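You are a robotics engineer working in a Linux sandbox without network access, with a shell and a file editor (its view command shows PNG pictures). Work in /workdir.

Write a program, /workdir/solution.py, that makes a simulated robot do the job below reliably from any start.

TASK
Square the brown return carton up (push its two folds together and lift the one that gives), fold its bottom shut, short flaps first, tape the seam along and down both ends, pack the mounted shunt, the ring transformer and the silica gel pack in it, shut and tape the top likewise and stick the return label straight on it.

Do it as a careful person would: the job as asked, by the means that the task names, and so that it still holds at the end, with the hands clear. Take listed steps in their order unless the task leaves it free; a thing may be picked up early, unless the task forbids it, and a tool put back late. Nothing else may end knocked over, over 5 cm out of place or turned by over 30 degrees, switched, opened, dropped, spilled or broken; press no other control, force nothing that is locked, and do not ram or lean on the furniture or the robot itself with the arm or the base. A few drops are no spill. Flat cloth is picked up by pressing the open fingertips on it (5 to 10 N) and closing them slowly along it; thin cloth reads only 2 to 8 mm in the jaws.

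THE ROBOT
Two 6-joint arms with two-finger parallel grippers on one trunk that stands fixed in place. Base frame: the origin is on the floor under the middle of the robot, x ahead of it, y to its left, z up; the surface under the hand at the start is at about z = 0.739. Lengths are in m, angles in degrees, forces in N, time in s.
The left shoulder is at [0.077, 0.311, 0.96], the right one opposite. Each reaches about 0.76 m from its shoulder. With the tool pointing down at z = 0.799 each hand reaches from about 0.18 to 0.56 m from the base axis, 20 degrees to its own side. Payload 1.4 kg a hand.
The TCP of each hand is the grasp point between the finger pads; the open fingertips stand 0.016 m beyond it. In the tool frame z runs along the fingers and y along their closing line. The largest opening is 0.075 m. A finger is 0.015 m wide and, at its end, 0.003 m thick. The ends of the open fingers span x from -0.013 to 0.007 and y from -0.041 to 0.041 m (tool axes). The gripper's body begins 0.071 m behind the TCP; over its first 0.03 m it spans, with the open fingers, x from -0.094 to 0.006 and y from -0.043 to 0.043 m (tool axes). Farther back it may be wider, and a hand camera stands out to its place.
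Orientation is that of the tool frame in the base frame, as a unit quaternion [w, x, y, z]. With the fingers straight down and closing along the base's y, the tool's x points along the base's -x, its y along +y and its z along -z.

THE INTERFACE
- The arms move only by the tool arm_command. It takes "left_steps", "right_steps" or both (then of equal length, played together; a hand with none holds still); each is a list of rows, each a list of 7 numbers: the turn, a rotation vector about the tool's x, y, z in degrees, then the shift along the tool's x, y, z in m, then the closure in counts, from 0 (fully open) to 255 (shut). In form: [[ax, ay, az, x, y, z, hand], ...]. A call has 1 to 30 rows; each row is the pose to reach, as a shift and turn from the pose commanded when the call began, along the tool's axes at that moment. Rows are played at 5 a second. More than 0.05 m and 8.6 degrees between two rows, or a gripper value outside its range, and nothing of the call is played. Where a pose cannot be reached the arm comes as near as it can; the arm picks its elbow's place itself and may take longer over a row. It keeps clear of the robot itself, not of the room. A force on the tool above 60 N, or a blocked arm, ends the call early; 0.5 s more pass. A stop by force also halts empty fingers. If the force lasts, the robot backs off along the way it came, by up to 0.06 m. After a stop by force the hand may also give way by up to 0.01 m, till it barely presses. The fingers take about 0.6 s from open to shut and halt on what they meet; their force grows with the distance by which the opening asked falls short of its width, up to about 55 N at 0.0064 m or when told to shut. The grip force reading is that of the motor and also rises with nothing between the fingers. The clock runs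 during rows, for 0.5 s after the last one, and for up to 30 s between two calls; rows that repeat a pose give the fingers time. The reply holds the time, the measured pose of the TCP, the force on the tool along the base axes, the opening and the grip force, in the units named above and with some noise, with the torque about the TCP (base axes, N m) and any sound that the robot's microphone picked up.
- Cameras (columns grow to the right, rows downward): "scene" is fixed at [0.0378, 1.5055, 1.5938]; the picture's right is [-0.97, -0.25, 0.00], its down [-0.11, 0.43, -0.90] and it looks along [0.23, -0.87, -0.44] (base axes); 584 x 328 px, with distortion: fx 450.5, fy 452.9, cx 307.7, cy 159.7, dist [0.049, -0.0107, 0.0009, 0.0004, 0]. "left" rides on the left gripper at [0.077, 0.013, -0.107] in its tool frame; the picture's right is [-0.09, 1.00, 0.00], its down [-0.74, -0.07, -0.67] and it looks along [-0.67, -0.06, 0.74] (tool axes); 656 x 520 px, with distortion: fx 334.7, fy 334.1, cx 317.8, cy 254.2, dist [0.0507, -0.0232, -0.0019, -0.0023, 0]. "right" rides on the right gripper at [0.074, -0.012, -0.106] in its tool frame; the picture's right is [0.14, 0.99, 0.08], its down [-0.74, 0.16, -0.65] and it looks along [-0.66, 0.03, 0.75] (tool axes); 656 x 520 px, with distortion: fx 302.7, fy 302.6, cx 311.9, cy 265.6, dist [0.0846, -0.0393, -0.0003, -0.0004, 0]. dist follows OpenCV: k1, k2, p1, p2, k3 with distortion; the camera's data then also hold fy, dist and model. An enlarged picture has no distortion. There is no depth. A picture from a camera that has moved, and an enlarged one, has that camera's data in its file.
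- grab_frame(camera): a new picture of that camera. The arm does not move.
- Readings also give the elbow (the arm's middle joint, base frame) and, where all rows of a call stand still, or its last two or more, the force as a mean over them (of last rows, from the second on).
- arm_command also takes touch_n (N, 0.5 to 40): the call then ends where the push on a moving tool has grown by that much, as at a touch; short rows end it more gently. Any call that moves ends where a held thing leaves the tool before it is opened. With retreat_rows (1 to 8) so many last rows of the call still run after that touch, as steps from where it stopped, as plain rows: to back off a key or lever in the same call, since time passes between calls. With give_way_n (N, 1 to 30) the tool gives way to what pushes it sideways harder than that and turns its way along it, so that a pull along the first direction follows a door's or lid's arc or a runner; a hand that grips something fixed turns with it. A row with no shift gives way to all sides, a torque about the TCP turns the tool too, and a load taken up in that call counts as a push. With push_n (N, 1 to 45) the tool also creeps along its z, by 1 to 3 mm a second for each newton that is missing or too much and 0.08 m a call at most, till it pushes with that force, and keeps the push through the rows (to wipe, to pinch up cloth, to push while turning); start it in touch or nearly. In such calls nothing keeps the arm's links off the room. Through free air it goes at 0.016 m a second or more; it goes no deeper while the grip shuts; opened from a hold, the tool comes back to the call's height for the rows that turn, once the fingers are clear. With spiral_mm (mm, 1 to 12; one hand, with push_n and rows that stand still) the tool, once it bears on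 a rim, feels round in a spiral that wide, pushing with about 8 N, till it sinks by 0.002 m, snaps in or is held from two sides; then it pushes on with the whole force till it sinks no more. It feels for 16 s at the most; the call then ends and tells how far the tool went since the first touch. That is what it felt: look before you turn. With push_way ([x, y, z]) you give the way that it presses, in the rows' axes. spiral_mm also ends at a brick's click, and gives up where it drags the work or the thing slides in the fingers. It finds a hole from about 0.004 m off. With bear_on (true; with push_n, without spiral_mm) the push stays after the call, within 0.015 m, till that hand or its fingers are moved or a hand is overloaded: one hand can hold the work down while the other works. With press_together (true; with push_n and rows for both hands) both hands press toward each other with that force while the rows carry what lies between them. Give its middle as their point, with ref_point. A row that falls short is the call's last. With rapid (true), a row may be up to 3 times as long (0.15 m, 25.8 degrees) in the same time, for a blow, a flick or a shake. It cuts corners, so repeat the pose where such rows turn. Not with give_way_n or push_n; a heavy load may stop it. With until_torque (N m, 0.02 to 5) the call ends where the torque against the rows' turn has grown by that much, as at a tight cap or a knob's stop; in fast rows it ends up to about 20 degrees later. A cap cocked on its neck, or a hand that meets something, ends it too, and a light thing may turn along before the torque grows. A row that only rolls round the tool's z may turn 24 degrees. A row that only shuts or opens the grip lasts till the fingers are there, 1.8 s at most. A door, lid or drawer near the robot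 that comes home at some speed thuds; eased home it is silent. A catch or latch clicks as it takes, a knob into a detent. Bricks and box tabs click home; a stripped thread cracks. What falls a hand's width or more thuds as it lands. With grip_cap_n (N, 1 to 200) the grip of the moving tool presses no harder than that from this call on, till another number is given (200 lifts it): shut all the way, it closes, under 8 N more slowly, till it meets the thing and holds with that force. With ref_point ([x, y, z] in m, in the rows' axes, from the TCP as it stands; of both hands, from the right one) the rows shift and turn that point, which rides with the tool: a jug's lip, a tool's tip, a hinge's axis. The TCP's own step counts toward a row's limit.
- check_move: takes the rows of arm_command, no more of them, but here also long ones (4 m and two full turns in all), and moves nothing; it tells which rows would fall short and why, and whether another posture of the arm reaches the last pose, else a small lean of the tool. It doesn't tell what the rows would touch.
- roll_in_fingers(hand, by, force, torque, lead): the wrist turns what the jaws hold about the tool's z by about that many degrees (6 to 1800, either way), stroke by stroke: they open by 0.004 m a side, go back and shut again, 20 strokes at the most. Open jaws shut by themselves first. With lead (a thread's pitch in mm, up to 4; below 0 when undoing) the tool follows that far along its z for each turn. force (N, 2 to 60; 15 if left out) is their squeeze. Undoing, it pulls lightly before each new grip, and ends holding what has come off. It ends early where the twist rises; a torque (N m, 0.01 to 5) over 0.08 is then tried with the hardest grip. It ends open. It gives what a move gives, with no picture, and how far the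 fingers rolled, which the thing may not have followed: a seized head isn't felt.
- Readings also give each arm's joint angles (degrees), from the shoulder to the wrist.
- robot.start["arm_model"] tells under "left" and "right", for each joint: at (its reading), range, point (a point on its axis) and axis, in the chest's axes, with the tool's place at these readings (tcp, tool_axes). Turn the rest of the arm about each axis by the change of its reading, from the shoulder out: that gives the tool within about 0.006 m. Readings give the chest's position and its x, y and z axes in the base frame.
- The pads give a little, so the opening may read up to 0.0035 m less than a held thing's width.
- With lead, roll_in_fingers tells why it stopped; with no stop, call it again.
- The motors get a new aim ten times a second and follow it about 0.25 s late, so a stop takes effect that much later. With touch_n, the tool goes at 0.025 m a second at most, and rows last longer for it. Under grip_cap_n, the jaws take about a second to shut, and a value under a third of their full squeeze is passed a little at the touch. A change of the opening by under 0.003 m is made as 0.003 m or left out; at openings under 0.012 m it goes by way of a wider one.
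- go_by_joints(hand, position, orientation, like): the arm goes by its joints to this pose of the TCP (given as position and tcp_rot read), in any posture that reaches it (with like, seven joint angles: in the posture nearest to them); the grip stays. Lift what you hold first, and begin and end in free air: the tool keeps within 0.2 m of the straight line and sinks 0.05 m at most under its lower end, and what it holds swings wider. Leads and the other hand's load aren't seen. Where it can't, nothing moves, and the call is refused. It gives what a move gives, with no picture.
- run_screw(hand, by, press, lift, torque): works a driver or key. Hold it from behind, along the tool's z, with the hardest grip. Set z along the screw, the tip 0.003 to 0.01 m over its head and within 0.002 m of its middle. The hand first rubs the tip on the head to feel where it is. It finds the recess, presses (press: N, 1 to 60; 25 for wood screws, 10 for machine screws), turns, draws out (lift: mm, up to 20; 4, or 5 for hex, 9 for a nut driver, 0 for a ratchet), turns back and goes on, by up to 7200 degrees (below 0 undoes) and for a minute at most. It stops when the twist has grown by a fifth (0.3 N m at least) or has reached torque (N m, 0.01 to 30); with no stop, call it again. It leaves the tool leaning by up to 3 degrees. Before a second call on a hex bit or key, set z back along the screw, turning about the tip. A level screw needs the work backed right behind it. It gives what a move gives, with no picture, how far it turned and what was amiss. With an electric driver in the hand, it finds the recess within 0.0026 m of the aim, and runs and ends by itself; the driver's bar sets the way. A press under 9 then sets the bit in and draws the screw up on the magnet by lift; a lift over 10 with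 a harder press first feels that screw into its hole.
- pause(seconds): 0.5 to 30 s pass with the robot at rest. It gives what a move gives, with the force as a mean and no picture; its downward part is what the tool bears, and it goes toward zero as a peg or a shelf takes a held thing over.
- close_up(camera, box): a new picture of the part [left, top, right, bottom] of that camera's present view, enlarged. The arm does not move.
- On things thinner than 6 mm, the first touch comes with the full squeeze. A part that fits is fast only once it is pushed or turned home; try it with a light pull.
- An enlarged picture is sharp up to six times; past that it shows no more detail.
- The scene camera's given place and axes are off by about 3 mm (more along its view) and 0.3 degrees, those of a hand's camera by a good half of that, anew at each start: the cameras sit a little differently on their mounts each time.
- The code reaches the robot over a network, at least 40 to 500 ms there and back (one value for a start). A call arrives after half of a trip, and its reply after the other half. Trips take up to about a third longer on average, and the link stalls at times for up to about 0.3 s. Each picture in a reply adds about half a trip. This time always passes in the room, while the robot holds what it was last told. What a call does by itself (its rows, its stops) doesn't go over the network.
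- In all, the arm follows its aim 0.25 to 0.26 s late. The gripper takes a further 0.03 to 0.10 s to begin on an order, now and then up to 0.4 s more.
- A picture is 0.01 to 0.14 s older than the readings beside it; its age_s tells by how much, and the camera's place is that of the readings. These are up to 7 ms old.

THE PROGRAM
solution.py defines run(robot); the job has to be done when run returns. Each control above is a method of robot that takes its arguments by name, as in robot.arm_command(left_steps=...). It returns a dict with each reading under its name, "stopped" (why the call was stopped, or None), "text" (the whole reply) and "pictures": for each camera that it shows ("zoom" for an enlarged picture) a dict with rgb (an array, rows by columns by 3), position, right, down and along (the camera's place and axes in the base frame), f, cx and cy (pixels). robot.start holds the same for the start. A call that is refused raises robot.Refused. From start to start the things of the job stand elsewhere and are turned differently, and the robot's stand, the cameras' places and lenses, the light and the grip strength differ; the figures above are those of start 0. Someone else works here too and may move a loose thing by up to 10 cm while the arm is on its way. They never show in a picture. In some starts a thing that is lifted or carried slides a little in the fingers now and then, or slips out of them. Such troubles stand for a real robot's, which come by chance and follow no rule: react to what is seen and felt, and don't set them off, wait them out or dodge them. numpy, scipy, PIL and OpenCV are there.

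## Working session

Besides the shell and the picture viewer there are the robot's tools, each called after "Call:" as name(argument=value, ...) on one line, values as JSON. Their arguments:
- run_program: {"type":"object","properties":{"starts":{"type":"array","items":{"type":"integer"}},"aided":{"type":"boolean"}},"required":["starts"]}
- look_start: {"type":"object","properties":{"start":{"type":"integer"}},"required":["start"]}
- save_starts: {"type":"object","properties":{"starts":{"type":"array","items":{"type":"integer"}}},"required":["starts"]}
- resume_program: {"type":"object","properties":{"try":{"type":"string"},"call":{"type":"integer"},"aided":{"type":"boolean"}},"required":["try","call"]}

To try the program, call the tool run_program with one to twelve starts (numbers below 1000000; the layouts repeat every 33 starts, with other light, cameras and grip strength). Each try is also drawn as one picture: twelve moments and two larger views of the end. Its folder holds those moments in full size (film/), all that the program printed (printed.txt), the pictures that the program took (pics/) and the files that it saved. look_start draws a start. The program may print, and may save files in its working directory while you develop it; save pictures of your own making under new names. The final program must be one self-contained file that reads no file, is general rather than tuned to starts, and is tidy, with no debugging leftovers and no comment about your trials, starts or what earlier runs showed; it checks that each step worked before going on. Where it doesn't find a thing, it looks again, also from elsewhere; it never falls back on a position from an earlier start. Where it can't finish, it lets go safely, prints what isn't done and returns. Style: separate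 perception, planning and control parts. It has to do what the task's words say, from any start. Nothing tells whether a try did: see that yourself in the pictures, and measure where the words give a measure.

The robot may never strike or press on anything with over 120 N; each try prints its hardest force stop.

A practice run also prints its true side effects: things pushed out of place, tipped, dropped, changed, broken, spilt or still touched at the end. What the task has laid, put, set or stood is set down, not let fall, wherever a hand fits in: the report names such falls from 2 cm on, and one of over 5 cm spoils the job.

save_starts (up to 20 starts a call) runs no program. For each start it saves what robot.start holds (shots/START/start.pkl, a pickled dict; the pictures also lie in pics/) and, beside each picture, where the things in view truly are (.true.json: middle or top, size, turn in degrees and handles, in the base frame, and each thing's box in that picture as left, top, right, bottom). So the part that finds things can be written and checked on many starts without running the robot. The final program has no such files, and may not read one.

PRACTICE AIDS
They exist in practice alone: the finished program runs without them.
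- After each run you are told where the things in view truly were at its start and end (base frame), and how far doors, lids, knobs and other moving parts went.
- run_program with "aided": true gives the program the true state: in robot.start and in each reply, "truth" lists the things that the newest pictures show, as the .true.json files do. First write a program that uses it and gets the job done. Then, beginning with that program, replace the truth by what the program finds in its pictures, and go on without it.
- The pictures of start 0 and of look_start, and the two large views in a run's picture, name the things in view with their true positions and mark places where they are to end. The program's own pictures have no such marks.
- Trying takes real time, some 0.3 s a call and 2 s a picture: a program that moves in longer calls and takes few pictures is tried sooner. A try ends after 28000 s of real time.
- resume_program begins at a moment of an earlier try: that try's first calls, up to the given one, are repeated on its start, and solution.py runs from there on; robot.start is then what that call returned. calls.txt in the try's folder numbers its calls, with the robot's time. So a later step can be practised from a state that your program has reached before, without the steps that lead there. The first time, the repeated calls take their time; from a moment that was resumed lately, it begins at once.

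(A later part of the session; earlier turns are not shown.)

```bash
cd /workdir && cat src/j_carton.py
```

```text
# ======================================================================== control: working on the carton

CARTON_WEIGHT = 1.3


def approach(cell, hand, pose, opening):
    """Bring a hand to the carton with its fingers this far apart."""
    cell.bot.grip(hand, closure(opening))
    cell.travel(hand, pose)
    cell.check_carton(hand)


def drag_carton(cell, place, turn, force):
    bot, ways = cell.bot, plan_drag(cell, place, turn, force)
    for hand, way in ways.items():
        approach(cell, hand, way[0].pose, 0)
    for hand, way in ways.items():
        bot.settle(hand, way[1].pose, 0.001)
    for first, last, pace in ((2, 4, 0.004), (4, 8, 0.008), (8, 11, 0.008)):
        bot.move({hand: way[first:last] for hand, way in ways.items()}, pace=pace)
    cell.expect(cell.carton.moved(cell.carton.slide(place, turn)))


def lay_flat_ready(cell):
    """Make room, and slide the flat carton to where both hands can square it."""
    target = plan_flat_place(cell)
    for _ in range(5):
        carton = cell.carton
        ready = norm(carton.middle - target.middle) < 0.025 and carton.pose.angle_to(target.pose) < 10 and squaring_margin(cell, carton) > 5
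        clear_zone(cell, flat_zone(carton, carton if ready else target) + work_zone(cell))
        if ready:
            return
        turn = wrap(heading(target.pose.R[:, 0]) - heading(carton.pose.R[:, 0]))
        share = min(1, 50 / max(abs(turn), 1))
        drag_carton(cell, carton.middle + share * (target.middle - carton.middle), share * turn, 4.0)
    raise Failure('the flat carton does not slide into place')


def pin_down(bot, stop, inward, force=11.0):
    """The left fingertip feels for the table, then gets on to the ledge by which the lower flap stands out, and bears on it."""
    def height_at(pose):
        bot.go('left', Step(pose, force=-0.6 * force * Z), pace=0.003, hold=2)
        return bot['left'].pose(TIP)[2]

    rise, depth = 0.0065, 0.02
    bot.settle('left', stop + rise * Z)
    table = height_at(stop)
    if table < stop(TIP)[2] - 0.008:
        table = stop(TIP)[2]
    for _ in range(3):
        bot.go('left', Step(bot['left'].goal, force=0 * Z), bot['left'].goal + rise * Z, stop + rise * Z, pace=0.004)
        bot.settle('left', within=0.001)
        bot.go('left', stop + rise * Z + depth * inward, pace=0.003)
        step = height_at(stop + CARD * Z + (depth + 0.008) * inward) - table
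        if 0.4 * CARD < step < 1.65 * CARD:
            bot['left'].bearing = True
            bot.go('left', Step(bot['left'].goal, force=-force * Z))
            return
        rise, depth = (rise + 0.0015, depth + 0.008) if step < CARD else (rise - 0.002, depth)
    raise Failure('the fingertip does not find the lower flap')


def open_walls(cell):
    """The left fingertip stops the carton while the right one pushes the far fold toward it and lifts it."""
    bot, carton = cell.bot, cell.carton
    stop, lifter = plan_squaring(carton)
    inward, lifted = carton.pose.R[:, 1], (carton.opening - 8) * (carton.opening > 20)
    entry = lifter + WIDTH * carton.pose.R @ [cosd(lifted) - 1, 0, sind(lifted)]
    for hand, pose, opening in (('right', entry, FULL_OPENING), ('left', stop, 0)):
        bot[hand].carry(point=TIP)
        approach(cell, hand, pose + 0.04 * Z, opening)
    pin_down(bot, stop, inward)
    pinned, cell.doubts = bot['left'].pose(TIP), [Carton(carton.pose, opening) for opening in (30, 60, 85)]
    bot.go('right', entry, pace=0.006)
    bot.settle('right')
    for angles, pace, hold in (([1.3], .003, 2), (range(5, 21, 3), .004, 0), (range(23, 63, 3), .008, 0), (range(65, 141, 3), .009, 12)):
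        if norm((bot['left'].pose(TIP) - pinned) / [0.02, 0.02, 0.002]) > 1:
            bot.go('right', *fold_arc(carton, lifter, np.maximum(np.linspace(angles[0], 2, 8), lifted)), entry, pace=0.008)
            raise Failure('the carton slides away')
        bot.go('right', *fold_arc(carton, lifter, np.maximum(angles, lifted)), pace=pace, hold=hold)
    bot.go('right', *fold_arc(carton, lifter, range(137, 66, -4)), pace=0.012)
    bot.go('left', Step(bot['left'].goal, force=0 * Z))
    bot['left'].bearing = False
    bot.move({'left': [bot['left'].goal - 0.04 * inward + 0.03 * Z], 'right': [bot['right'].goal + 0.02 * (Z + carton.pose.R[:, 0])]})
    cell.expect(cell.doubts[-1])


def needs_squaring(cell):
    """Tell whether the carton's walls lean too far, and it lies where the hands can open them."""
    carton = cell.carton
    return carton.opening < 65 and carton.pose.R[2, 2] > 0.9 and squaring_margin(cell, carton) > 0


def square_up(cell):
    if cell.carton.opening < 20:
        lay_flat_ready(cell)
    if needs_squaring(cell):
        open_walls(cell)
    if cell.carton.opening < 20 or needs_squaring(cell):
        raise Failure('the carton did not open')


def pinch(cell, hand, way, opening):
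    """Take a flap between the fingers. If they find none, they go back the way they came."""
    approach(cell, hand, way[0], opening)
    cell.bot.go(hand, way[1], pace=0.009)
    if not 0.3 * CARD < cell.bot.grip(hand, SHUT) < 2 * CARD:
        cell.bot.grip(hand, closure(max(opening, cell.bot[hand].opening + 0.015)))
        cell.bot.go(hand, way[0])
        raise Failure('the fingers missed the flap')


def lead_by_flaps(cell, ways, after, weight):
    """Pinch flaps, follow a way with each while bearing a weight, and let go. That should leave the carton as `after`."""
    bot, middle = cell.bot, cell.carton.middle
    cell.rest(*(hand for hand in HANDS if hand not in ways))
    for hand, way in ways.items():
        pinch(cell, hand, way, 0.042)
        bot[hand].carry(weight=weight / len(ways), middle=way[1].local(middle) * (len(ways) == 1))
    cell.doubts = [after]
    bot.move({hand: way[2:-2] for hand, way in ways.items()}, pace=0.012, hold=6)
    bot.move({hand: [way[-2]] for hand, way in ways.items()}, pace=0.006)
    for hand in ways:
        bot[hand].carry()
    bot.move({hand: [way[-2]] for hand, way in ways.items()})
    for hand, way in ways.items():
        bot.grip(hand, closure(0.032))
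        bot.go(hand, way[-1])
    cell.expect(after)


def tip_over(cell, force=5.0):
    bot, before = cell.bot, cell.carton
    plans, left, motion = plan_tip_over(cell, force)
    for hand, (way, pad) in plans.items():
        bot[hand].carry(point=pad)
        approach(cell, hand, way[0], FULL_OPENING)
    for hand, (way, _) in plans.items():
        bot.settle(hand, way[1] + 0.005 * SIDE[hand] * left)
    cell.doubts = [before.moved(motion).resting(cell.table)]
    for stages, share, pace in (([1], 0, .01), ([1], 1, .01), ([2], 1, .008), ([3, 4, 5, 6], 1, .012), ([7], 1, .006), ([7, 8], 0, .015)):
        bot.move({hand: [Step(way[k], force=-SIDE[hand] * share * force * left + 0.5 * Z * (1 < k < 5)) for k in stages]
                  for hand, (way, _) in plans.items()}, pace=pace)
    cell.expect(cell.doubts[0])


def set_up(cell, end, yaw):
    """Stand the carton on the work spot, with this end up and its seam at this heading."""
    place = cell.spot + SHIFTS[yaw]
    for _ in range(5):
        carton = cell.carton
        for arm in cell.bot.arms.values():
            arm.carry()
        if needs_squaring(cell):
            open_walls(cell)
        elif carton.upper_end is None:
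            lead_by_flaps(cell, *plan_stand_up(cell, end, place, (yaw, yaw - 10, yaw + 15, yaw + 30, yaw + 45, yaw + 60)), CARTON_WEIGHT)
        elif carton.upper_end != end:
            tip_over(cell)
        elif norm((carton.middle - place)[:2] * [1, 0.6 if yaw == ACROSS else 1]) > 0.027 or abs(wrap(heading(carton.pose.R[:, 0]) - yaw, 180)) > 6:
            lead_by_flaps(cell, *plan_turn(cell, place, yaw), CARTON_WEIGHT + sum(BUILDS[name].weight for name in cell.packed))
        else:
            return
    raise Failure('the carton does not stand where it should')


def bend(cell, hand, push, force):
    """Fold a flap with as much force as it turns out to need, crease it and let it come back. The other hand holds against."""
    bot, arm, holder = cell.bot, cell.bot[hand], cell.bot[OTHER[hand]]
    arm.carry(point=TIP)
    start = push.stages()[1][0]
    approach(cell, hand, start.pose, FULL_OPENING * (1 - start.grip / SHUT))
    held_at, held_goal, press, aim = holder.pose(TIP), holder.goal, holder.force, push.first + 15

    def go(*rows):
        steps = [push.step(*row) for row in rows]
        bot.move({hand: steps, holder.hand: [Step(held_goal, force=press - step.force * [1, 1, 0]) for step in steps]}, pace=0.008)

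    go((push.first,), (push.first + 3, 2.0, push.first), (aim, 0.8 * force, push.first + 5))
    for _ in range(20):
        angle, radius = push.read(arm, (holder.pose(TIP) - held_at) * [1, 1, 0])
        if angle > push.last - 7 or radius < 0.025 or force >= (16 if angle < 120 else 9):
            break
        force = float(np.clip(force + 0.13 * (aim - angle), 2, 16))
        aim = min(angle + 17, push.last)
        go(((angle + aim) / 2, force, angle), (aim, force, (angle + aim) / 2))
    bot.pause(4.0)
    go(*[(a, share * force, a) for a, share in zip(np.linspace(1, 0.55, 6) * aim, (.7, .5, .35, .2, 0, 0))])
    bot.go(hand, arm.goal + 0.03 * Z)


def fold_short_flaps(cell, end):
    """One hand holds the near long flap while the other folds; first the flap whose push squares the walls.

    Walls that can still give are locked beforehand, by a crease in that flap."""
    for _ in range(6):
        set_up(cell, end, ACROSS)
        carton = cell.carton
        first = (carton.side(-X, (0, 2)) + (1 if carton.opening < 90 else 3)) % 4
        sides = [side for side in (first, 4 - first) if carton.upper_flaps()[side] < 70]
        if not sides:
            return
        if carton.can_shear() and carton.upper_flaps()[1::2].max() < 18:
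            lead_by_flaps(cell, *plan_creasing(cell, first), -2.0)
            continue
        hand, push, way = plan_short_flap(cell, sides[0])
        pinch(cell, OTHER[hand], way, 0.04)
        cell.bot[OTHER[hand]].carry(point=way[1].local(push.hinge + 0.04 * Z))
        bend(cell, hand, push, 5.0)
        cell.bot[OTHER[hand]].carry()
        cell.bot.grip(OTHER[hand], closure(0.035))
        cell.bot.go(OTHER[hand], way[0])
        cell.expect(Carton(carton.pose, 88, carton.folded(sides[:1], 88).flaps))
    raise Failure('the short flaps do not stay folded')


def fold_long_flaps(cell, end):
    """One hand backs the opposite wall while the other folds; first the far flap."""
    for _ in range(4):
        if cell.carton.standing_sides():
            set_up(cell, end, ASLANT)
        carton = cell.carton
        far = carton.side(X + Y, (0, 2))
        sides = [side for side in (far, 2 - far) if carton.upper_flaps()[side] < 42]
        if not sides:
            return
        hand, push, way = plan_long_flap(cell, sides[0])
        approach(cell, OTHER[hand], way[0], LONG_FLAP_OPENINGS[OTHER[hand]])
        cell.bot.settle(OTHER[hand], way[1])
        cell.bot.go(OTHER[hand], way[2])
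        bend(cell, hand, push, 6.0)
        cell.bot.go(OTHER[hand], Step(way[1], force=0 * Z), way[0])
        cell.expect(carton.folded(sides[:1], 52))
    raise Failure('the long flaps do not stay folded')


def hold_shut(cell, force=15.0):
    bot = cell.bot
    opening = np.clip(WIDTH + 0.03 - 2 * FLAP * sind(cell.carton.upper_flaps()[::2].min()), 0.06, FULL_OPENING)
    bot['left'].carry(point=TIP)
    way = plan_hold(cell, opening, force)
    approach(cell, 'left', way[0], opening)
    bot.settle('left')
    for pose, share in ((way[1], 0.3), (way[2], 0.7), (way[2], 1)):
        bot.go('left', Step(pose, force=-share * force * Z), pace=0.006)
    if bot['left'].pose.p[2] > way[2].p[2] + 0.015:
        raise Failure('the flaps do not go down')
    cell.carton, cell.doubts = cell.carton.folded(range(4), 90), [cell.carton]


class Taping:
    """Guides the gun's roller in the seam's frame, while the left hand holds against its push."""

    def __init__(self, cell, gun):
        self.cell, self.bot, self.gun = cell, cell.bot, gun
        self.seam, self.offset, self.force = seam_of(cell.carton), np.zeros(3), 0.0

    def roller(self):
        return self.seam.local(self.bot['right'].pose(self.bot['right'].point))

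    def roll(self, x, z, tilt, way=np.zeros(3), tries=3):
        """Go to a place, pressing one way; with more than one try, correct what is left across that way."""
        left, free = self.bot['left'], way == 0
        force = self.force * self.seam.R @ way
        for _ in range(tries):
            ways = {'right': [Step(self.seam * (gun_at(x, z, tilt) + self.offset * free) * self.gun.grip, force=force)]}
            if norm((left.force + force)[:2]) > 0.1:
                ways['left'] = [Step(left.goal, force=left.force * Z - force * [1, 1, 0])]
            self.bot.move(ways, pace=0.005)
            error = ([x, 0, z] - self.roller()) * free
            if norm(error) < 0.004 or tries == 1:
                break
            self.offset = np.clip(self.offset + 0.7 * error, -0.02, 0.02)
        check_hold(self.cell, self.gun)

    def press(self, x, z, tilt, way):
        """Press harder and harder till the tape is heard to come off the roll."""
        for self.force in (5.0, 6.5, 8.0):
            self.roll(x, z, tilt, way, 1)
            if 'rip' in self.bot.sounds:
                break
        self.force += 1

    def round_edge(self, *places):
        """The roller eases off and goes round an edge in the air."""
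        self.roll(*places[0], tries=1)
        self.offset = np.zeros(3)
        for place in places[1:]:
            self.roll(*place, tries=3 if place is places[-1] else 1)
        self.bot.sounds = ''

    def up_the_wall(self):
        """Where the roller meets the wall also shows how far the carton slid as its flaps were pressed down."""
        self.cell.travel('right', self.seam * gun_at(-.165, -.05, 0) * self.gun.grip)
        self.roll(-.143, -TAPE_DOWN, 0)
        self.bot.sounds, self.force = '', 5.0
        self.roll(-.125, -TAPE_DOWN, 0, X, 1)
        slid = Pose(np.clip(self.roller()[0] + 0.122, -0.025, 0.015) * self.seam.R[:, 0])
        self.seam, self.cell.carton = slid * self.seam, self.cell.carton.moved(slid)
        self.press(-.125, -TAPE_DOWN, 0, X)
        self.roll(-.125, -.014, 0, X)
        self.round_edge((-.126, -.014, 0), (-.132, .018, 0), (-.1, .016, 0))
        self.press(-.1, .011, 0, -Z)
        self.roll(-.04, .011, 0, -Z, 1)

    def along_the_seam(self):
        """The height at which the roller bears also shows how far the gun has slid in the fingers."""
        self.roll(.06, .011, 20, -Z)
        self.roll(.096, .011, 20, -Z)
        self.seam += np.clip(self.roller()[2] - 0.0125, -0.015, 0.015) * Z

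    def down_the_wall(self):
        self.round_edge((.096, .012, 20), (.11, .022, FAR_TILT), (.136, .018, FAR_TILT), (.132, -.016, FAR_TILT))
        self.press(.125, -.016, FAR_TILT, -X)
        self.roll(.125, -TAPE_DOWN, FAR_TILT, -X)

    def cut(self):
        self.bot.sounds = ''
        for tilt in (41, 36, 31, 26, 21):
            self.roll(.125, -TAPE_DOWN, tilt, -X, 1)
            if 'snap' in self.bot.sounds:
                break
        self.roll(.125, -TAPE_DOWN, 36, tries=1)
        self.roll(.15, -.05, 40, tries=1)


def lift_off(cell, hand, shift):
    cell.bot.go(hand, Step(cell.bot[hand].goal, force=0 * Z), cell.bot[hand].goal + shift)


def steady(cell, pose, force=13.0):
    """The left fingertip holds the carton down."""
    cell.travel('left', pose + 0.04 * Z)
    cell.bot.go('left', pose + 0.005 * Z)
    cell.bot.settle('left')
    cell.bot.go('left', Step(pose, force=-3 * Z), Step(pose, force=-force * Z))


def is_taped(cell):
    """Tell whether the flaps are shut and no bare stretch shows along the seam or down its ends."""
    views = cell.see_carton()
    seam, along = seam_of(cell.carton), np.linspace(-1, 1, 12)
    stretches = [('right', vectors(0.1 * along, 0, 0.001), Z)]
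    stretches += [(hand, vectors(s * (LENGTH / 2 + CARD), 0, 0.012 * along - 0.024), [s, 0, 0.6]) for hand, s in SIDE.items()]
    for hand, points, way in stretches:
        share = taped_share(views, cell.carton, seam(points), seam.R[:, 1])
        for _ in range(2):
            if share is None or share < 0.7:
                views.append(cell.watch(hand, seam(points[-1]), 0.27, seam.R @ way))
                share = taped_share(views, cell.carton, seam(points), seam.R[:, 1])
        if share is not None and share < 0.7:
            return False
    return cell.carton.upper_flaps().min() > 75


def tape_seam(cell):
    bot, gun = cell.bot, cell.things[GUN]
    grips = Grips(gun)
    fetch(cell, gun, grips, taping_scores(grips))
    cell.rest('right')
    hold_shut(cell)
    taping = Taping(cell, gun)
    taping.up_the_wall()
    steadying = plan_steady(cell, taping.seam, gun.grip, 13.0)
    lift_off(cell, 'left', taping.seam.R @ [0.04, 0, 0.04])
    bot.grip('left', SHUT)
    cell.rest('left')
    taping.along_the_seam()
    steady(cell, steadying)
    taping.down_the_wall()
    taping.cut()
    lift_off(cell, 'left', 0.04 * Z)
    cell.rest('left')
    put(cell, gun, plan_putting(cell, gun))
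    if not is_taped(cell):
        raise Failure('the tape does not cover the seam')
```

```bash
cd /workdir && sed -n 175,420p src/f_plans.py
```

```text
def flat_zone(carton, target):
    """What the flat carton sweeps on its way, and the room for the hand that lifts its fold."""
    turn = wrap(heading(target.pose.R[:, 0]) - heading(carton.pose.R[:, 0]))
    sheet = Boxes.between([-.11, -.13, -.01], [.26, .13, .1]).at(carton.pose)
    return sum((sheet.at(carton.slide(carton.middle + s * (target.middle - carton.middle), s * turn))
                for s in np.linspace(0, 1, 9)), Boxes.between([.26, -.07, -.01], [.385, .09, .1]).at(target.pose))


def in_zone(thing, zone):
    balls = thing.balls()
    return (zone.distance(thing.pose(balls[:, :3])) - balls[:, 3]).min() < 0.002


def plan_drag(cell, place, turn, force):
    """Two fingertips take the flat or shut carton between them by opposite sides and slide it. Gives their steps."""
    carton, plans = cell.carton, []
    corners = carton.panels.corners().reshape(-1, 3)
    middle = np.array([*carton.middle[:2], max(corners[:, 2].max() - 0.018, cell.table + 0.003)])
    shares, squeezes = (0, 0, 0, 0, .25, .5, .75, 1, 1, 1, 1), (0, 0, 0, 1, 1, 1, 1, 1, 0, 0, 0)
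    motions = [carton.slide(middle + s * (place - middle), s * turn) for s in shares]
    lean, spin = grid(range(-20, 21, 10), range(-90, 91, 30))
    for yaw, offset in itertools.product((0, 90), (0, -.5, .5, -.75, .75)):
        left = rot(Z, yaw) @ carton.pose.R[:, 0]
        left *= np.sign(motions[5].R[1] @ left)
        across, options, forces = np.cross(Z, left), {}, {}
        for hand in HANDS:
            inward = -SIDE[hand] * left
            point = middle + offset * np.ptp(corners @ across) / 2 * across - (np.ptp(corners @ left) / 2 + 0.004) * inward
            tip = tips(point + np.outer(0.006 * np.abs(sind(lean)), Z), rot(inward, lean) @ frame(-Z, x=inward) @ rot(Z, spin), 0)
            entry = [tip - 0.012 * inward + 0.04 * Z, tip - 0.012 * inward]
            ways = Pose.row([m * pose for m, pose in zip(motions, entry + [tip] * 7 + entry[::-1])])
            forces[hand] = np.array([s * force * m.R @ inward for m, s in zip(motions, squeezes)])
            cell.bot[hand].carry(point=TIP)
            options[hand] = Options(cell.bot[hand], ways, cell.room('carton', 'table'), forces=forces[hand], keep=12,
                                    cost=np.abs(lean) / 40 + abs(offset) * (2 if cell.packed else 0.3))
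        plans.append((options, forces))
    options, forces = max(plans, key=lambda plan: plan[0]['right'].beside(plan[0]['left'], 0.03)[0])
    return {hand: [Step(options[hand].ways[rank][k], force=f) for k, f in enumerate(forces[hand])]
            for hand, rank in best_pair(options).items()}


def plan_squaring(carton):
    """The left fingertip on the table before the ledge of the lower flap, and the right one before the fold that gives.

    It takes that fold on the ledge's side, or the whole carton would tilt up."""
    pose = carton.pose
    stop = pose * tips([-.005, -.144, -.0005], frame(cosd(59) * Y - sind(59) * Z, x=-X), 0)
    axes = frame(-cosd(32) * X - sind(32) * Z, x=-Y)
    return stop, pose * tips([.27, -.055, .003], axes, 0) * Pose(np.sign(axes[2, 1]) * FULL_OPENING / 2 * Y)


def fold_arc(carton, lifter, angles):
    """The finger reaches under the fold, deepest at first, and goes round with it. The wrist swings clear of the other hand."""
    tip = min((lifter(TIP + s * FULL_OPENING / 2 * Y) for s in (-1, 1)), key=lambda point: point[2])
    return [lifter.turned(rot(Z, 14 * ramp(a, 60, 130)), tip)
            + carton.pose.R @ [WIDTH * (cosd(a) - 1) - 0.013 - 0.008 * ramp(a, 60, 20), 0, WIDTH * (sind(a) - sind(2))]
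            for a in angles]


def plan_stand_up(cell, end, place, yaws):
    """A pinch on the uppermost flap of the lying carton that rolls this end to the top."""
    carton, panels, plans = cell.carton, cell.carton.panels, []
    flap = 4 + 4 * end + panels.C[4 + 4 * end:8 + 4 * end, 2].argmax()
    inward = carton.pose.R[:, 1] * (1 - 2 * end)
    start = Pose(carton.middle, frame(Z, x=inward))
    local, shares = panels.at(start.inverse()), np.linspace(0, 1, 8)
    spin, dip, slant, along = grid((0, 180), (0, 10, 20), range(-60, 61, 15), (-.05, -.03, 0, .03, .05))
    pinches = [Pose(local.C[flap] + vectors(-.018, along, 0),
                    rot(Z, slant) @ rot(Y, dip * max(0, 1 - 3 * s)) @ frame(X, y=Z) @ rot(Z, spin)) for s in shares]
    for hand, yaw in itertools.product(HANDS, yaws):
        turn = wrap(yaw - heading(inward) - 90 * (flap % 2 == 0), 180)
        way = [carton.slide(start.p + s * (place - start.p), turn * s * s) * start * Pose(R=rot(Y, 90 * s)) for s in shares]
        way = [w + (cell.table + 0.015 * (0 < s < 1) - local.at(w).corners()[..., 2].min()) * Z for w, s in zip(way, shares)]
        tool = [w * pinch for w, pinch in zip(way, pinches)]
        cost = dip / 60 + np.abs(slant) / 240 + 8 * np.abs(along) + abs(yaw - yaws[0]) / 100
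        options = Options(cell.bot[hand], Pose.row([tool[0] - 0.045 * inward] + tool + [tool[-1] + 0.045 * Z]),
                          cell.room('carton'), [local[np.arange(12) != flap].at(w) for w in way[:1] + way + way[-1:]], cost, 0.04, bare=0)
        plans.append((options, hand, way[-1] * start.inverse()))
    options, hand, motion = best_of(plans, 'stand the carton up')
    return {hand: options.ways[0]}, carton.moved(motion)


def flap_pinches(carton, side, alongs):
    """Tool poses that pinch a standing flap from above, their lean and place along it, and the other panels."""
    flap = 4 + 4 * carton.upper_end + side
    up = carton.panels.R[flap, :, 1] * (2 * carton.upper_end - 1)
    right = np.cross(Z, carton.outward(side))
    spin, lean, along = grid((0, 180), range(-60, 61, 10), alongs)
    across = np.cross(up, right)
    poses = Pose(carton.panels.C[flap] + 0.018 * up + np.outer(along, right), rot(across, lean) @ frame(-up, y=across) @ rot(Z, spin))
    return poses, lean, along, carton.panels[np.arange(12) != flap]


def plan_turn(cell, place, yaw):
    """Pinches on standing long flaps that lift the carton to a place and heading.

    The packed carton takes both hands, and they go only half the way of a wide turn."""
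    carton, options = cell.carton, {}
    turn = wrap(yaw - heading(carton.pose.R[:, 0]), 180)
    shares = np.linspace(0, 0.5 if cell.packed and abs(turn) > 48 else 1, 5)
    motions = [carton.slide(carton.middle + s * (place - carton.middle), s * turn) for s in shares]
    for hand, side in itertools.product(HANDS, carton.standing_sides()):
        pinch, lean, along, others = flap_pinches(carton, side, (-.06, -.03, 0, .03, .06))
        ways = Pose.row([pinch + 0.045 * Z, pinch] + [m * pinch + 0.02 * Z for m in motions] + [motions[-1] * pinch + z * Z for z in (0, 0.045)])
        options[hand, side] = Options(cell.bot[hand], ways, cell.room('carton'), [others] * 2 + [others.at(m) for m in motions + motions[-1:] * 2],
                                      np.abs(lean) / 200 + (10 if cell.packed else 3) * np.abs(along), 0.04, bare=0)
    if cell.packed and len(options) == 4:
        pair = max(({'left': options['left', side], 'right': options['right', 2 - side]} for side in (0, 2)),
                   key=lambda pair: pair['right'].beside(pair['left'], 0.03)[0])
        return {hand: pair[hand].ways[rank] for hand, rank in best_pair(pair).items()}, carton.moved(motions[-1])
    best, hand = best_of([(some, hand) for (hand, _), some in options.items()], 'turn the carton')
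    return {hand: best.ways[0]}, carton.moved(motions[-1])


def plan_creasing(cell, side):
    """A pinch on a short flap that squares the walls and bends the flap till it stays between the long ones."""
    carton = cell.carton
    states = [carton, carton.folded([side], 12)] + [carton.sheared(92).folded([side], angle) for angle in (15, 35, 55, 29)]
    poses, leans, alongs, others = zip(*(flap_pinches(state, side, (-.035, -.02, 0, .02, .035)) for state in states))
    ways = Pose.row([poses[0] + 0.045 * Z, *poses, poses[-1] + 0.045 * (cosd(29) * Z - sind(29) * states[-1].outward(side))])
    best, hand = best_of([(Options(cell.bot[hand], ways, cell.room('carton'), [others[0], *others, others[-1]],
                                   np.abs(leans[0]) / 100 + 3 * np.abs(alongs[0]), 0.035, bare=0), hand) for hand in HANDS], 'crease the flap')
    return {hand: best.ways[0]}, states[-1].sheared(85)


class Push:
    """Fingertips that fold one of the upper flaps inward, as far as `last` degrees.

    While the flap is still steep, one of them stands farther off by `spread`, which keeps the walls square.
    A short flap that takes much force is also pushed aside, which frees its corner from the wall."""

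    def __init__(self, carton, side, last, opening, spread=np.zeros(3), run_up=0.03):
        self.hinge, self.out = carton.panels.C[side] + HALF_HEIGHT[side % 2] * Z, carton.outward(side)
        self.first, self.last, self.opening, self.spread = carton.upper_flaps()[side], last, opening, spread
        self.inset, self.downward = (0, 0) if side % 2 else (0.012, 18 if carton.upper_flaps()[2 - side] > 40 else 30)
        self.aside = 0.45 * carton.outward(side - 1) if side % 2 and carton.can_shear() and not spread.any() else np.zeros(3)
        if opening:
            spin, *self.leans, tilt = grid((0, 180), range(-10, 61, 5), range(-25, 50, 5), [0])
        else:
            spin, *self.leans, tilt = grid(range(0, 360, 30), range(0, 51, 10), range(0, 41, 10), range(-45, 46, 15))
        self.axes = rot(self.out, tilt) @ frame(-Z, x=self.out) @ rot(Z, spin)
        self.carton, self.side, self.run_up = carton, side, run_up

    def normal(self, angle):
        return sind(angle) * Z + cosd(angle) * self.out

    def step(self, angle, force=0.0, force_angle=0.0, gap=0.006):
        point = self.hinge + (0.06 - self.inset * angle / 90) * self.normal(angle + 90) + gap * self.normal(angle)
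        lean, spread = self.leans[0] + (self.leans[1] - self.leans[0]) * angle / self.last, self.spread * ramp(angle, 60, 20)
        return Step(tips(point + spread / 3, rot(np.cross(Z, self.out), lean) @ self.axes), closure(self.opening + norm(spread)),
                    max(force - 4, 0) * self.aside - force * self.normal(max(force_angle, self.downward * ramp(force, 2, 6))))

    def stages(self):
        angles = np.linspace(self.first, self.last, 6)
        return [self.first, *angles], [self.step(self.first, gap=self.run_up)] + [self.step(a, 6.5, a) for a in angles]

    def options(self, cell, hand):
        angles, steps = self.stages()
        cell.bot[hand].carry(point=TIP)
        return Options(cell.bot[hand], Pose.row([s.pose for s in steps]), cell.room('carton'),
                       [self.carton.folded([self.side], a).panels for a in angles], np.abs(np.subtract(*self.leans)) / 200,
                       self.opening + norm(self.spread), np.array([s.force for s in steps]))

    def choose(self, index):
        self.axes, self.leans = self.axes[index], [lean[index] for lean in self.leans]

    def read(self, arm, drift):
        """The flap's angle, and how far from its hinge the fingertips are."""
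        line = arm.pose(TIP - 0.003 * Z) - self.hinge - drift
        inward, up = -line @ self.out, line[2]
        radius = max(np.hypot(inward, up), 0.01)
        return wrap(np.degrees(np.arctan2(inward, up) + np.arcsin(0.006 / radius)) - 90) + 90, radius


def plan_short_flap(cell, side):
    """The hand that folds a short flap, its push, and the other hand's pinch on the near long flap."""
    carton = cell.carton
    hand, near = 'left' if carton.outward(side)[1] > 0 else 'right', carton.side(-X, (0, 2))
    push = Push(carton.squared(near), side, 160, 0.045,
                0.03 * carton.outward(near) * (carton.upper_flaps()[4 - side] < 70), 0.03 + 0.11 * abs(cosd(carton.opening)))
    pinch, lean, along, others = flap_pinches(carton.folded([near], -1), near, SIDE[hand] * np.array([.05, .07, .085]))
    options = {hand: push.options(cell, hand), OTHER[hand]: Options(
        cell.bot[OTHER[hand]], Pose.row([pinch + 0.045 * Z] + [pinch] * 6), cell.room('carton'), others,
        np.abs(SIDE[hand] * lean - 45) / 60 - 10 * np.abs(along), 0.04, [-s.force * [1, 1, 0] for s in push.stages()[1]], bare=0)}
    ranks = best_pair(options)
    push.choose(options[hand].index[ranks[hand]])
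    return hand, push, options[OTHER[hand]].ways[ranks[OTHER[hand]]]


LONG_FLAP_OPENINGS = {'left': 0, 'right': FULL_OPENING}


def plan_long_flap(cell, side):
    """The hand that folds a long flap, its push, and the other hand's way to back the opposite wall.

    If the flap on that wall is folded already, the other hand presses on it instead."""
    carton, out = cell.carton, -cell.carton.outward(side)
    hand, folded = 'left' if out @ carton.lid(ASLANT).R[:, 1] < 0 else 'right', carton.upper_flaps()[2 - side] > 40
    push, press = Push(carton, side, 93, LONG_FLAP_OPENINGS[hand]), -10.0 * folded * Z
    opening, arm = LONG_FLAP_OPENINGS[OTHER[hand]], cell.bot[OTHER[hand]]
    spin, lean, tilt = grid((0, 180), range(10, 71, 5), [0]) if opening else grid(range(0, 360, 30), range(10, 61, 10), range(-45, 46, 15))
    pose = tips(carton.panels.C[2 - side] + HALF_HEIGHT[0] * Z + (0.012 * Z - 0.02 * out if folded else 0.005 * out - 0.012 * Z),
                rot(np.cross(Z, out), lean) @ rot(out, tilt) @ frame(-Z, x=out) @ rot(Z, spin))
    arm.carry(point=TIP)
    options = {hand: push.options(cell, hand), arm.hand: Options(
        arm, Pose.row([pose + 0.03 * unit(out + 2 * folded * Z)] + [pose] * 6), cell.room('carton'), carton.panels,
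        np.abs(lean - 35) / 100, opening, [press - s.force * [1, 1, 0] for s in push.stages()[1]], bare=0.025)}
    ranks = best_pair(options)
    push.choose(options[hand].index[ranks[hand]])
    way = options[arm.hand].ways[ranks[arm.hand]]
    return hand, push, (way[0], way[1], Step(way[1], force=press))


def seam_of(carton):
    """The middle of the shut seam, with x the way the tape is laid."""
    return carton.lid(ASLANT + 180) + CARD / 2 * Z


def plan_hold(cell, opening, force):
    """The left fingers come down astride the seam and hold both long flaps."""
    seam = seam_of(cell.carton)
    lean, spin = grid((26, 32, 38), (0, 180))
    ways = Pose.row([seam * tips([0.04, 0, z], rot(Y, lean) @ DOWN @ rot(Z, spin)) for z in (0.078, 0.033, 0.002)])
    options = Options(cell.bot['left'], ways, cell.room('carton'), cost=np.abs(lean - 32) / 30, opening=opening,
                      forces=np.outer([0, .5, 1], -force * Z))
    return best_of([(options,)], 'hold the flaps down')[0].ways[0]


def gun_at(x, z, tilt):
    """The gun in the seam's frame with its roller at a point; at tilt 0 its nose points down."""
    return Pose([x, 0, z], rot(Y, float(tilt)) @ np.column_stack([-Z, -X, Y])) * Pose(-ROLLER)


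FAR_TILT, TAPE_DOWN = 48, 0.057


def taping_scores(grips):
    """The gun is held with the hand's camera toward its nose and the fingers leaning a little that way."""
    lean = np.degrees(np.arcsin(grips.held.R[:, 0, 2]))
    fit = (grips.askew == 0) & (grips.held.R[:, 0, 0] > 0) & (np.abs(lean - 10) < 6)
    return np.where(fit, 5 - np.abs(lean - 10) / 8, -np.inf)


def plan_steady(cell, seam, grip, force):
    """Where the left fingertip holds the carton: on the laid tape, clear of the gun, and not on its slippery narrow edge."""
    stages = [(.098, .012, 20), (.104, .017, 36), (.136, .018, FAR_TILT), (.126, -.016, FAR_TILT), (.126, -TAPE_DOWN, 30)]
```

```bash
cd /workdir && cat src/h_workcell.py
```

```text
# ======================================================================== control: getting about and looking round

UNSEEN = (Boxes.between([.2, -1, 0], [1.2, 1, .8]) + Boxes.between([.68, -1, 0], [1.2, 1, 1.03])
          + Boxes.between([.15, -1, 0], [1.2, -.5, 2]))
REST = np.array([-17.0, -3, 95, 84, 90, -17])


class Workcell:
    """The robot, with what it knows of the things around it."""

    def __init__(self, robot):
        self.bot, self.things, self.carton, self.packed = Control(robot), {}, None, {}
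        self.table, self.fixed, self.doubts = 0.74, UNSEEN, []
        self.desk = self.half_width = self.spot = self.lying_spot = None
        self.rng = np.random.default_rng(1)

    def lay_out(self, desk, half_width, leaflet):
        """Note the table, what stands beside and on it, and the spots where the carton is worked on."""
        self.desk, self.half_width = desk, half_width
        sides = Boxes.between([-.2, -2, -1], [1, -half_width - .01, 2]) + Boxes.between([.3, half_width, -1], [1, 2, 2])
        self.fixed = sides.at(desk) + LEAFLET.at(leaflet)
        edge = desk.p @ desk.R[:, 0] / desk.R[0, 0]
        self.spot, self.lying_spot = (np.array([x + max(0, edge - 0.33), 0, self.table]) for x in (0.43, 0.47))

    def table_box(self):
        return Boxes.between([-1, -2, 0], [2, 2, self.table])

    def off_table(self):
        return (Boxes.between([-1, -2, -1], [0, 2, 1]) + Boxes.between([-1, self.half_width, -1], [1, 2, 1])).at(self.desk)

    def contents(self):
        return sum(self.packed.values(), Boxes()).at(self.carton.pose)

    def room(self, *ignore):
        parts = {name: thing.boxes() for name, thing in self.things.items() if thing.grip is None}
        parts.update(table=self.table_box(), carton=self.carton.panels if self.carton else Boxes())
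        return sum((boxes for name, boxes in parts.items() if name not in ignore), self.fixed)

    def space(self, hand, alone=False):
        arm = self.bot[hand]
        return Space(arm.model, arm.tool_balls(), self.room(), None if alone else self.bot[OTHER[hand]].keep_out())

    def travel(self, hand, pose):
        goal = self.bot[hand].model.joints([pose])[0]
        if joint_margin(goal) < -6:
            raise Failure('a pose is out of the %s arm\'s reach' % hand)
        self.take_posture(hand, goal)

    def take_posture(self, hand, goal):
        """Go to these joint angles by a free way. The other arm makes room if it is idle."""
        arm, other = self.bot[hand], self.bot[OTHER[hand]]
        arm.idle = False
        line = arm_balls(arm.model, np.linspace(arm.q, goal, 12)[2:], arm.tool_balls())
        if other.idle and ball_gaps(line, other.balls()).min() < 0.06:
            self.rest(other.hand)
        self.bot.follow(hand, self.space(hand).find_way(arm.q, goal))

    def rest(self, *hands):
        for hand in hands:
            if norm(self.bot[hand].aim - REST) > 2:
                self.take_posture(hand, REST)
            self.bot[hand].idle = True

    def outlooks(self, hand, target, distances, lowest, tilts):
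        """Joint angles at which this hand's camera has a free view of a point, its lines of sight and their tilts."""
        model, other = self.bot[hand].model, self.bot[OTHER[hand]]
        limits = np.transpose([(0, 360), (lowest, 90), distances, (0, 360), tilts])
        around, up, far, spin, tilt = self.rng.uniform(*limits, (5000, 5)).T
        toward = rot(Z, around) @ rot(Y, -up)
        lines = far[:, None] * toward[..., 0]
        q = model.joints(Pose(target + lines, toward @ frame(-X, x=Y) @ rot(Z, spin) @ rot(X, -tilt)) * model.mount.inverse())
        good = np.flatnonzero(joint_margin(q) > 6)
        good = good[self.space(hand, alone=other.idle).clearance(q[good]) > 0.04]
        if self.carton and norm((target - self.carton.middle)[:2]) > 0.15:
            good = good[self.carton.panels.distance(target + np.linspace(0.2 * lines[good], lines[good], 12)).min(0) > 0.04]
        if not len(good):
            raise Failure('the %s camera cannot get a view' % hand)
        return q[good], lines[good], tilt[good]

    def watch(self, hand, target, distance, way=Z):
        """A picture of a point, taken as nearly as is handy from this distance and direction."""
        arm = self.bot[hand]
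        q, lines, tilt = self.outlooks(hand, target, (0.85 * distance, 1.3 * distance), 25, (14, 25))
        fitness = unit(lines) @ unit(way) - np.abs(norm(lines) - distance) + tilt / 150 - norm(q - arm.q) / 1500
        self.take_posture(hand, q[fitness.argmax()])
        arm.idle = True
        return self.bot.look(hand)

    def find_flat(self):
        """Look for the flat carton, from one side after the other."""
        near = np.array([0.45, 0.03, self.table])
        for hand, way in itertools.product(HANDS, (Z, Z - 0.5 * X, Z + 0.5 * Y)):
            self.rest(OTHER[hand])
            view = self.watch(hand, near, 0.47, way)
            pose = find_flat_carton(view, self.table, near)
            if pose is not None:
                self.carton = Carton(pose)
                return
            card = view.on_plane(np.argwhere(view.card * view.free > 0.8)[::9, ::-1], self.table)
            card = card[norm(card - near) < 0.35]
            near = np.median(card, 0) if len(card) > 200 else near
        raise Failure('the carton was not found')

    def calibrate(self, count=7):
        """Find the arms' and cameras' errors from pictures of the flat carton in many postures. Gives those pictures."""
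        calibration, views = self.bot.calibration, []
        calibration.sightings = []
        for hand in HANDS:
            self.rest(OTHER[hand])
            views.append(self.watch(hand, self.carton.middle, 0.47))
            self.bot.hues[hand] = views[-1].grey, views[-1].tint
            for q in varied_postures(self.outlooks(hand, self.carton.middle, (0.3, 0.4), 35, (12, 18))[0], self.bot[hand].q, count, 4):
                self.take_posture(hand, q)
                views.append(self.bot.look(hand))
                if calibration.sight(views[-1], self.carton.pose):
                    self.carton = Carton(calibration.solve(self.carton.pose))
                if calibration.count(hand) == count:
                    break
            if calibration.count(hand) < count - 1:
                raise Failure('the pictures of the flat carton disagree')
        self.table = self.carton.pose.p[2] - CARD / 2
        for view in views:
            view.pose = calibration.camera(view.camera, view.joints)
        return views

    def survey(self):
        """Find the carton, the robot's own errors, the table and all loose things."""
        for hand in HANDS:
            self.bot.anchor(hand)
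            self.bot.grip(hand, SHUT)
        self.things, self.carton, self.bot.hues, self.fixed = {}, None, {}, UNSEEN
        self.find_flat()
        views = self.calibrate()
        for hand in ('right', 'left'):
            views += [self.watch(hand, self.carton.middle * [0, 1, 1] + [x, y * SIDE[hand], 0], 0.42)
                      for x, y in ((0.58, 0.3), (0.46, 0.45))]
            self.rest(hand)
        desk, half_width = find_table(views, np.array([*self.carton.middle[:2], self.table]))
        self.lay_out(desk, half_width, find_leaflet(views, desk))
        for name in (GUN, LABEL) + GOODS:
            self.things[name] = self.search(name, views)

    def search(self, name, views=()):
        """Find a thing on its side of the table, with more pictures from elsewhere as long as it doesn't show."""
        hand, views = BUILDS[name].hand, list(views)
        middle, taken = self.desk([0.25, 0.33 * SIDE[hand], 0]), self.room(name, 'table')
        for x, y in ((0, 0), (0.18, -0.2), (0.15, 0.12), (-0.1, 0.12), (-0.1, -0.2), (0.1, -0.1), (0, 0)):
            sighting = find_thing(name, views, self.table, middle, 0.36, taken)
            near = sighting.pose.p if sighting else middle + [x, y * SIDE[hand], 0]
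            views.append(self.watch(hand, near, 0.3 if sighting else 0.38))
            sighting = find_thing(name, views[-1:], self.table, near, 0.03 if sighting else 0.25, taken)
            if sighting:
                return Thing(name, sighting.pose, sighting.scale)
        raise Failure('the %s was not found' % name)

    def see(self, thing):
        """Find a thing anew."""
        view = self.watch(thing.hand, thing.pose.p, 0.32)
        sighting = find_thing(thing.name, [view], self.table, thing.pose.p, 0.14, self.room(thing.name, 'table'))
        thing.pose, thing.lost = (sighting or self.search(thing.name)).pose, False

    def glance(self, thing):
        """Tell from where the hand is whether a thing still lies in its place, and note that more exactly."""
        sighting = confirm_thing(thing, self.bot.look(thing.hand))
        if sighting is None or norm(sighting.pose.p - thing.pose.p) > 0.02 or sighting.pose.angle_to(thing.pose) > 15:
            return False
        thing.pose = sighting.pose
        return True

    def find_inside(self, thing):
        """Tell whether a thing shows on the floor of the open carton, and note where."""
        floor, looks = carton_floor(self), PACKED_SHUNT if thing.name == SHUNT else thing.name
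        for x, y in (SLOTS[thing.name], (-0.04, 0), (0.04, 0)):
            view = self.watch(thing.hand, floor([x, y, 0.02]), 0.38, floor.R @ [-x, -y, 0.25])
            sighting = find_thing(looks, [view], floor.p[2], floor.p, 0.1)
            if sighting:
                thing.pose = sighting.pose
                return True
        return False

    def note_packed(self, thing):
        self.packed[thing.name] = self.things.pop(thing.name).boxes().at(self.carton.pose.inverse())

    def carton_view(self, hand):
        target = np.array([*self.carton.middle[:2], self.carton.panels.corners()[..., 2].max() - 0.05])
        return self.watch(hand, target, 0.42, [-0.25, 0.65 * SIDE[hand], 0.72])

    def see_carton(self):
        """Fit the carton's state to new pictures, and give those. It may have slid, or be in one of the states in `doubts`."""
        for _ in range(3):
            views, guesses = [self.carton_view(hand) for hand in HANDS], [self.carton] + self.doubts
            carton, share = locate_carton(views, guesses)
            if share > 0.45 and norm((carton.middle - self.carton.middle)[:2]) < 0.09:
                self.carton, self.doubts = carton, []
                return views
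            self.carton, *self.doubts = [carton] * int(share > 0.45) + [g.moved(g.slide(carton.middle, 0.0)) for g in guesses]
        raise Failure('the carton was not found')

    def expect(self, carton):
        """Look at the carton after work that should have left it in this state."""
        self.carton, self.doubts = carton, [self.carton] + [doubt for doubt in self.doubts if doubt is not carton]
        return self.see_carton()

    def check_carton(self, hand):
        """Make sure from where a hand is that the carton is still in its place."""
        carton, fit = fit_carton([self.bot.look(hand)], self.carton, 0.008, 2.0, 3.0)
        if fit.count > 30 and (fit.share < 0.3 or norm(carton.middle - self.carton.middle) > 0.018):
            raise Failure('the carton has moved')
```

```bash
cd /workdir && sed -n '/^class Carton/,/^BUILDS/p' src/b_models.py | head -120; sed -n '/^def search_carton/,/^def taped_share/p' src/d_finding.py
```

```text
class Carton:
    """The pose of the carton's front wall, how far its walls are opened, and the angles of its flaps."""

    def __init__(self, pose, opening=2.0, flaps=np.zeros(8)):
        self.pose, self.opening, self.flaps = pose, opening, np.array(flaps, float)
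        self.panels = carton_panels(opening, flaps).at(pose)
        self.middle = self.panels.C[:4].mean(0)
        self.upper_end = None if abs(pose.R[2, 1]) < 0.7 else int(pose.R[2, 1] > 0)

    def moved(self, motion):
        return Carton(motion * self.pose, self.opening, self.flaps)

    def slide(self, place, turn):
        """The level motion that turns the carton and brings its middle over a place."""
        return Pose().turned(rot(Z, turn), self.middle) + (place - self.middle) * [1, 1, 0]

    def resting(self, table):
        return self.moved(Pose((table - self.panels.corners()[..., 2].min()) * Z))

    def can_shear(self):
        return self.opening > 20 and self.flaps[0] < 75

    def sheared(self, opening):
        other = Carton(self.pose, opening, self.flaps)
        return other.moved(other.slide(self.middle, 0.0))

    def squared(self, side):
        """The same with its walls square and this one in its place."""
        square = Carton(self.pose, 90, self.flaps)
        return square.moved(Pose(self.panels.C[side] - square.panels.C[side]))

    def folded(self, sides, angle):
        """The same with these flaps of the upper end at another angle."""
        flaps = self.flaps.copy()
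        flaps[4 * self.upper_end + np.array(sides)] = angle
        return Carton(self.pose, self.opening, flaps)

    def upper_flaps(self):
        return self.flaps[4 * self.upper_end:][:4]

    def standing_sides(self):
        return [side for side in (0, 2) if self.upper_flaps()[side] < 25]

    def outward(self, side):
        return -self.panels.R[side, :, 2]

    def side(self, way, among=range(4)):
        return max(among, key=lambda k: self.outward(k) @ way)

    def lid(self, yaw):
        """The middle of the upper end, with x along the seam as near as possible to a heading."""
        x = self.pose.R[:, 0] * np.sign(cosd(heading(self.pose.R[:, 0]) - yaw))
        return Pose(self.middle + HALF_HEIGHT[0] * Z, frame(Z, x=x))


SHUNT, RING, SILICA, GUN, LABEL = 'mounted shunt', 'ring transformer', 'silica gel pack', 'tape gun', 'return label'
GOODS = (SHUNT, RING, SILICA)
ROLLER = np.array([.1415, -.0505, 0])


def ring_of_balls(x, y, z, radius, ball):
    return [[x + radius * cosd(a), y + radius * sind(a), z, ball] for a in range(0, 360, 60)]


class Build:
    """A kind of loose thing: its boxes and balls, its weight, and where, how wide and how hard it is gripped."""

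    def __init__(self, hand, boxes, balls=(), weight=0.0, spot=np.zeros(3), width=0.0, squeeze=200, turns=(0,), shifts=(0,)):
        self.hand, self.boxes, self.balls = hand, sum((Boxes.between(*b) for b in boxes), Boxes()), np.reshape(balls, (-1, 4))
        self.weight, self.spot, self.width, self.squeeze = weight, np.array(spot), width, squeeze
        self.turns, self.shifts = turns, shifts


BUILDS = {
def search_carton(views, carton, within, turns):
    """The carton slid to where its outline covers the most card and tape."""
    steps = np.linspace(-within, within, 15)
    x, y, turn = grid(steps, steps, turns)
    motions = carton.slide(carton.middle + vectors(x, y, 0), turn)
    points = motions[:, None](carton.panels.corners().reshape(-1, 3))
    scores = np.zeros(len(x))
    for view in views:
        warm = ramp((view.colour[..., 1:] - view.grey).sum(2) / view.tint.sum(), .4, .7)
        gain = cv2.resize((warm - 0.5) * view.free, None, fx=0.25, fy=0.25, interpolation=cv2.INTER_AREA)
        for k, pixels in enumerate(view.project(points).astype(np.int32)):
            inside = cv2.fillConvexPoly(np.zeros(gain.shape, np.uint8), cv2.convexHull(pixels), 1, shift=2)
            scores[k] += gain[inside > 0].sum()
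    return carton.moved(motions[scores.argmax()])


def fit_carton(views, carton, shift=0.015, shear=5.0, bend=5.0):
    """The carton's state fitted to the edges in some pictures, and that fit."""
    upper = np.repeat([carton.upper_end == BOTTOM, carton.upper_end != BOTTOM], 4)

    def state(x):
        flaps = carton.flaps.copy()
        flaps[upper] += x[4:8]
        return Carton(carton.slide(carton.middle + [x[0], x[1], 0], x[2]) * carton.pose, carton.opening + x[3], flaps)

    def model(x):
        panels = state(x).panels
        return [panels.at(Pose(camera_error)) for camera_error in x[8:].reshape(-1, 3)]

    spread = [shift, shift, 400 * shift, shear] + [bend] * 4 + [0.0015] * 3 * len(views)
    fit = max((Fit(views, model, spread, seed=seed) for seed in range(2)), key=lambda f: f.share)
    return state(fit.x), fit


def rim_evidence(views, panels):
    """How many more of the panels' rim points lie on an edge than would by chance."""
    total = 0.0
    for view in views:
        index, _, *rims = visible_rims(view, panels)
        if len(index):
            total += (rim_scores(view, *rims, 2).max(1) - 0.4).sum()
    return total


def search_flaps(views, carton):
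    """The carton with each upper flap at the angle that agrees best with the pictures."""
    for side in (0, 2, 1, 3):
        states = [carton] + [carton.folded([side], angle) for angle in range(-18, 124, 3)]
        scores = np.array([rim_evidence(views, state.panels) for state in states])
        carton = states[np.argmax(scores + 4 * (np.arange(len(states)) == 0))]
    return carton


def locate_carton(views, guesses):
    """The carton's state and how much of its outline shows. It is as the first guess says, or one of them slid and sheared."""
    carton, fit = fit_carton(views, guesses[0])
    if fit.share < 0.65:
        sheared = [guesses[0].sheared(opening) for opening in (55, 70, 110, 125) if guesses[0].can_shear()]
        guesses = [search_carton(views, guess, 0.12, range(-45, 46, 9)) for guess in guesses + sheared]
        carton, fit = max([(carton, fit)] + [fit_carton(views, guess) for guess in guesses], key=lambda f: f[1].share)
    if carton.upper_end is not None and carton.upper_flaps()[::2].min() < 75:
        guess = search_flaps(views, carton)
        if guess is not carton:
            carton, fit = fit_carton(views, guess, 0.005)
    shut = np.repeat(carton.flaps.reshape(2, 4)[:, ::2].min(1) > 75, 4)
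    return Carton(carton.pose, carton.opening, np.select([shut, np.abs(carton.flaps) < 7], [90, 0], carton.flaps)), fit.share


def taped_share(views, carton, points, across):
```

```bash
cd /workdir && cat src/k_job.py
```

```text
# ======================================================================== the job


def pack(cell, name):
    if name in cell.packed:
        return
    bot, thing, hand = cell.bot, cell.things[name], BUILDS[name].hand
    set_up(cell, TOP, PACKING)
    grips = Grips(thing)
    scores, poses = plan_packing(cell, thing, grips)
    pose = poses[fetch(cell, thing, grips, np.where(scores > scores.max() - 1.2, 2 * scores, -np.inf))]
    way = plan_descent(cell, hand, pose, thing.width() + 0.01)
    cell.travel(hand, way[0])
    cell.check_carton(hand)
    check_hold(cell, thing)
    bot.go(hand, *way[1:-1], pace=0.01)
    set_down(cell, thing, pose, way[-2::-1], 0.01)
    thing.lost = True
    cell.see_carton()
    if not cell.find_inside(thing):
        print('The %s was set down in the carton, but is not seen clearly there.' % name)
    cell.note_packed(thing)


def lay_label(cell):
    bot, label, hand = cell.bot, cell.things[LABEL], BUILDS[LABEL].hand
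    bot[hand].carry()
    cell.see(label)
    plan = LabelPlan(cell, label)
    before, at, above = plan.peeling()
    bot.grip(hand, closure(plan.OPENING))
    cell.travel(hand, before)
    bot.settle(hand)
    bot.settle(hand, at)
    bot.grip(hand, SHUT)
    bot.go(hand, above, pace=0.006)
    cell.rest(OTHER[hand])
    way = plan.laying()
    bot[hand].carry(plan.balls())
    cell.travel(hand, way[0])
    bot[hand].carry()
    bot.settle(hand)
    bot.go(hand, *way[1:], pace=0.006)
    parting = [Step(plan.parting(*stage), grip=closure(stage[3])) for stage in plan.PARTING]
    bot.go(hand, *parting[:-1], pace=0.006, hold=3)
    bot.go(hand, parting[-1], pace=0.006)
    cell.see_carton()


def find_label(cell):
    """Where the label lies on the carton, or None."""
    top = seam_of(cell.carton).p
    for hand in HANDS * 2:
        sighting = find_thing(STUCK_LABEL, [cell.watch(hand, top, 0.32)], top[2], top, 0.1)
        if sighting and sighting.visible > 0.85:
            return sighting.pose
    return None


def press_label(cell, place, force=4.0):
    for arm in cell.bot.arms.values():
        arm.carry(point=TIP)
    hand, dabs = plan_dabs(cell, place, force)
    approach(cell, hand, dabs[0], 0)
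    for dab in dabs[1:-1]:
        cell.bot.go(hand, dab + 0.012 * Z, dab, Step(dab, force=-force * Z), Step(dab, force=0 * Z), dab + 0.012 * Z, pace=0.008)
    cell.bot.go(hand, dabs[-1])
    cell.see_carton()


def stick_label(cell):
    place = find_label(cell)
    if place is None:
        lay_label(cell)
        place = find_label(cell)
    if place is None:
        raise Failure('the label is not on the carton')
    press_label(cell, place)


def clear_gun_place(cell):
    """Slide the carton off the place where the gun was found. Tells whether that is free."""
    def gap():
        gun = cell.things[GUN]
        return cell.carton.panels.distance(gun.home(gun.balls()[:, :3])).min()

    for _ in range(3):
        if gap() < 0.07:
            drag_carton(cell, cell.carton.middle + (0.11 - gap()) * Y, 0.0, 7.0)
    return gap() > 0.04


def put_gun_back(cell):
    gun = cell.things[GUN]
    if norm(gun.pose.p - gun.home.p) > 0.02 or gun.pose.angle_to(gun.home) > 15:
        if clear_gun_place(cell):
            grips = Grips(gun)
            wanted, places = plan_return(cell, gun, grips)
            put(cell, gun, places[fetch(cell, gun, grips, wanted)])
        else:
            print('The tape gun is left beside the carton, which stands in its place.')
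    cell.rest(*HANDS)


STEPS = (('find the things', Workcell.survey),
         ('square the carton up', square_up),
         ('fold the short bottom flaps', fold_short_flaps, BOTTOM),
         ('fold the long bottom flaps', fold_long_flaps, BOTTOM),
         ('tape the bottom', tape_seam),
         ('turn the carton over', set_up, TOP, PACKING),
         *(('pack the ' + name, pack, name) for name in GOODS),
         ('fold the short top flaps', fold_short_flaps, TOP),
         ('fold the long top flaps', fold_long_flaps, TOP),
         ('tape the top', tape_seam),
         ('stick the label on', stick_label),
         ('put the tape gun back', put_gun_back))


def attempt(cell, name, step, *arguments):
    """Do one step. After a failure let go, look anew and try again. Tells whether it was done."""
    for k in range(8):
        try:
            if k:
                let_go(cell)
                look_anew(cell)
            step(cell, *arguments)
            return True
        except Exception as failure:
            print('Trouble while trying to %s: %s.' % (name, failure))
    return False


def run(robot):
    cell = Workcell(robot)
    for k, step in enumerate(STEPS):
        if not attempt(cell, *step):
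            attempt(cell, 'let go', let_go)
            print('Not done: %s.' % ', '.join(name for name, *_ in STEPS[k:]))
            return
    print('The carton is packed, taped and labelled.')
```

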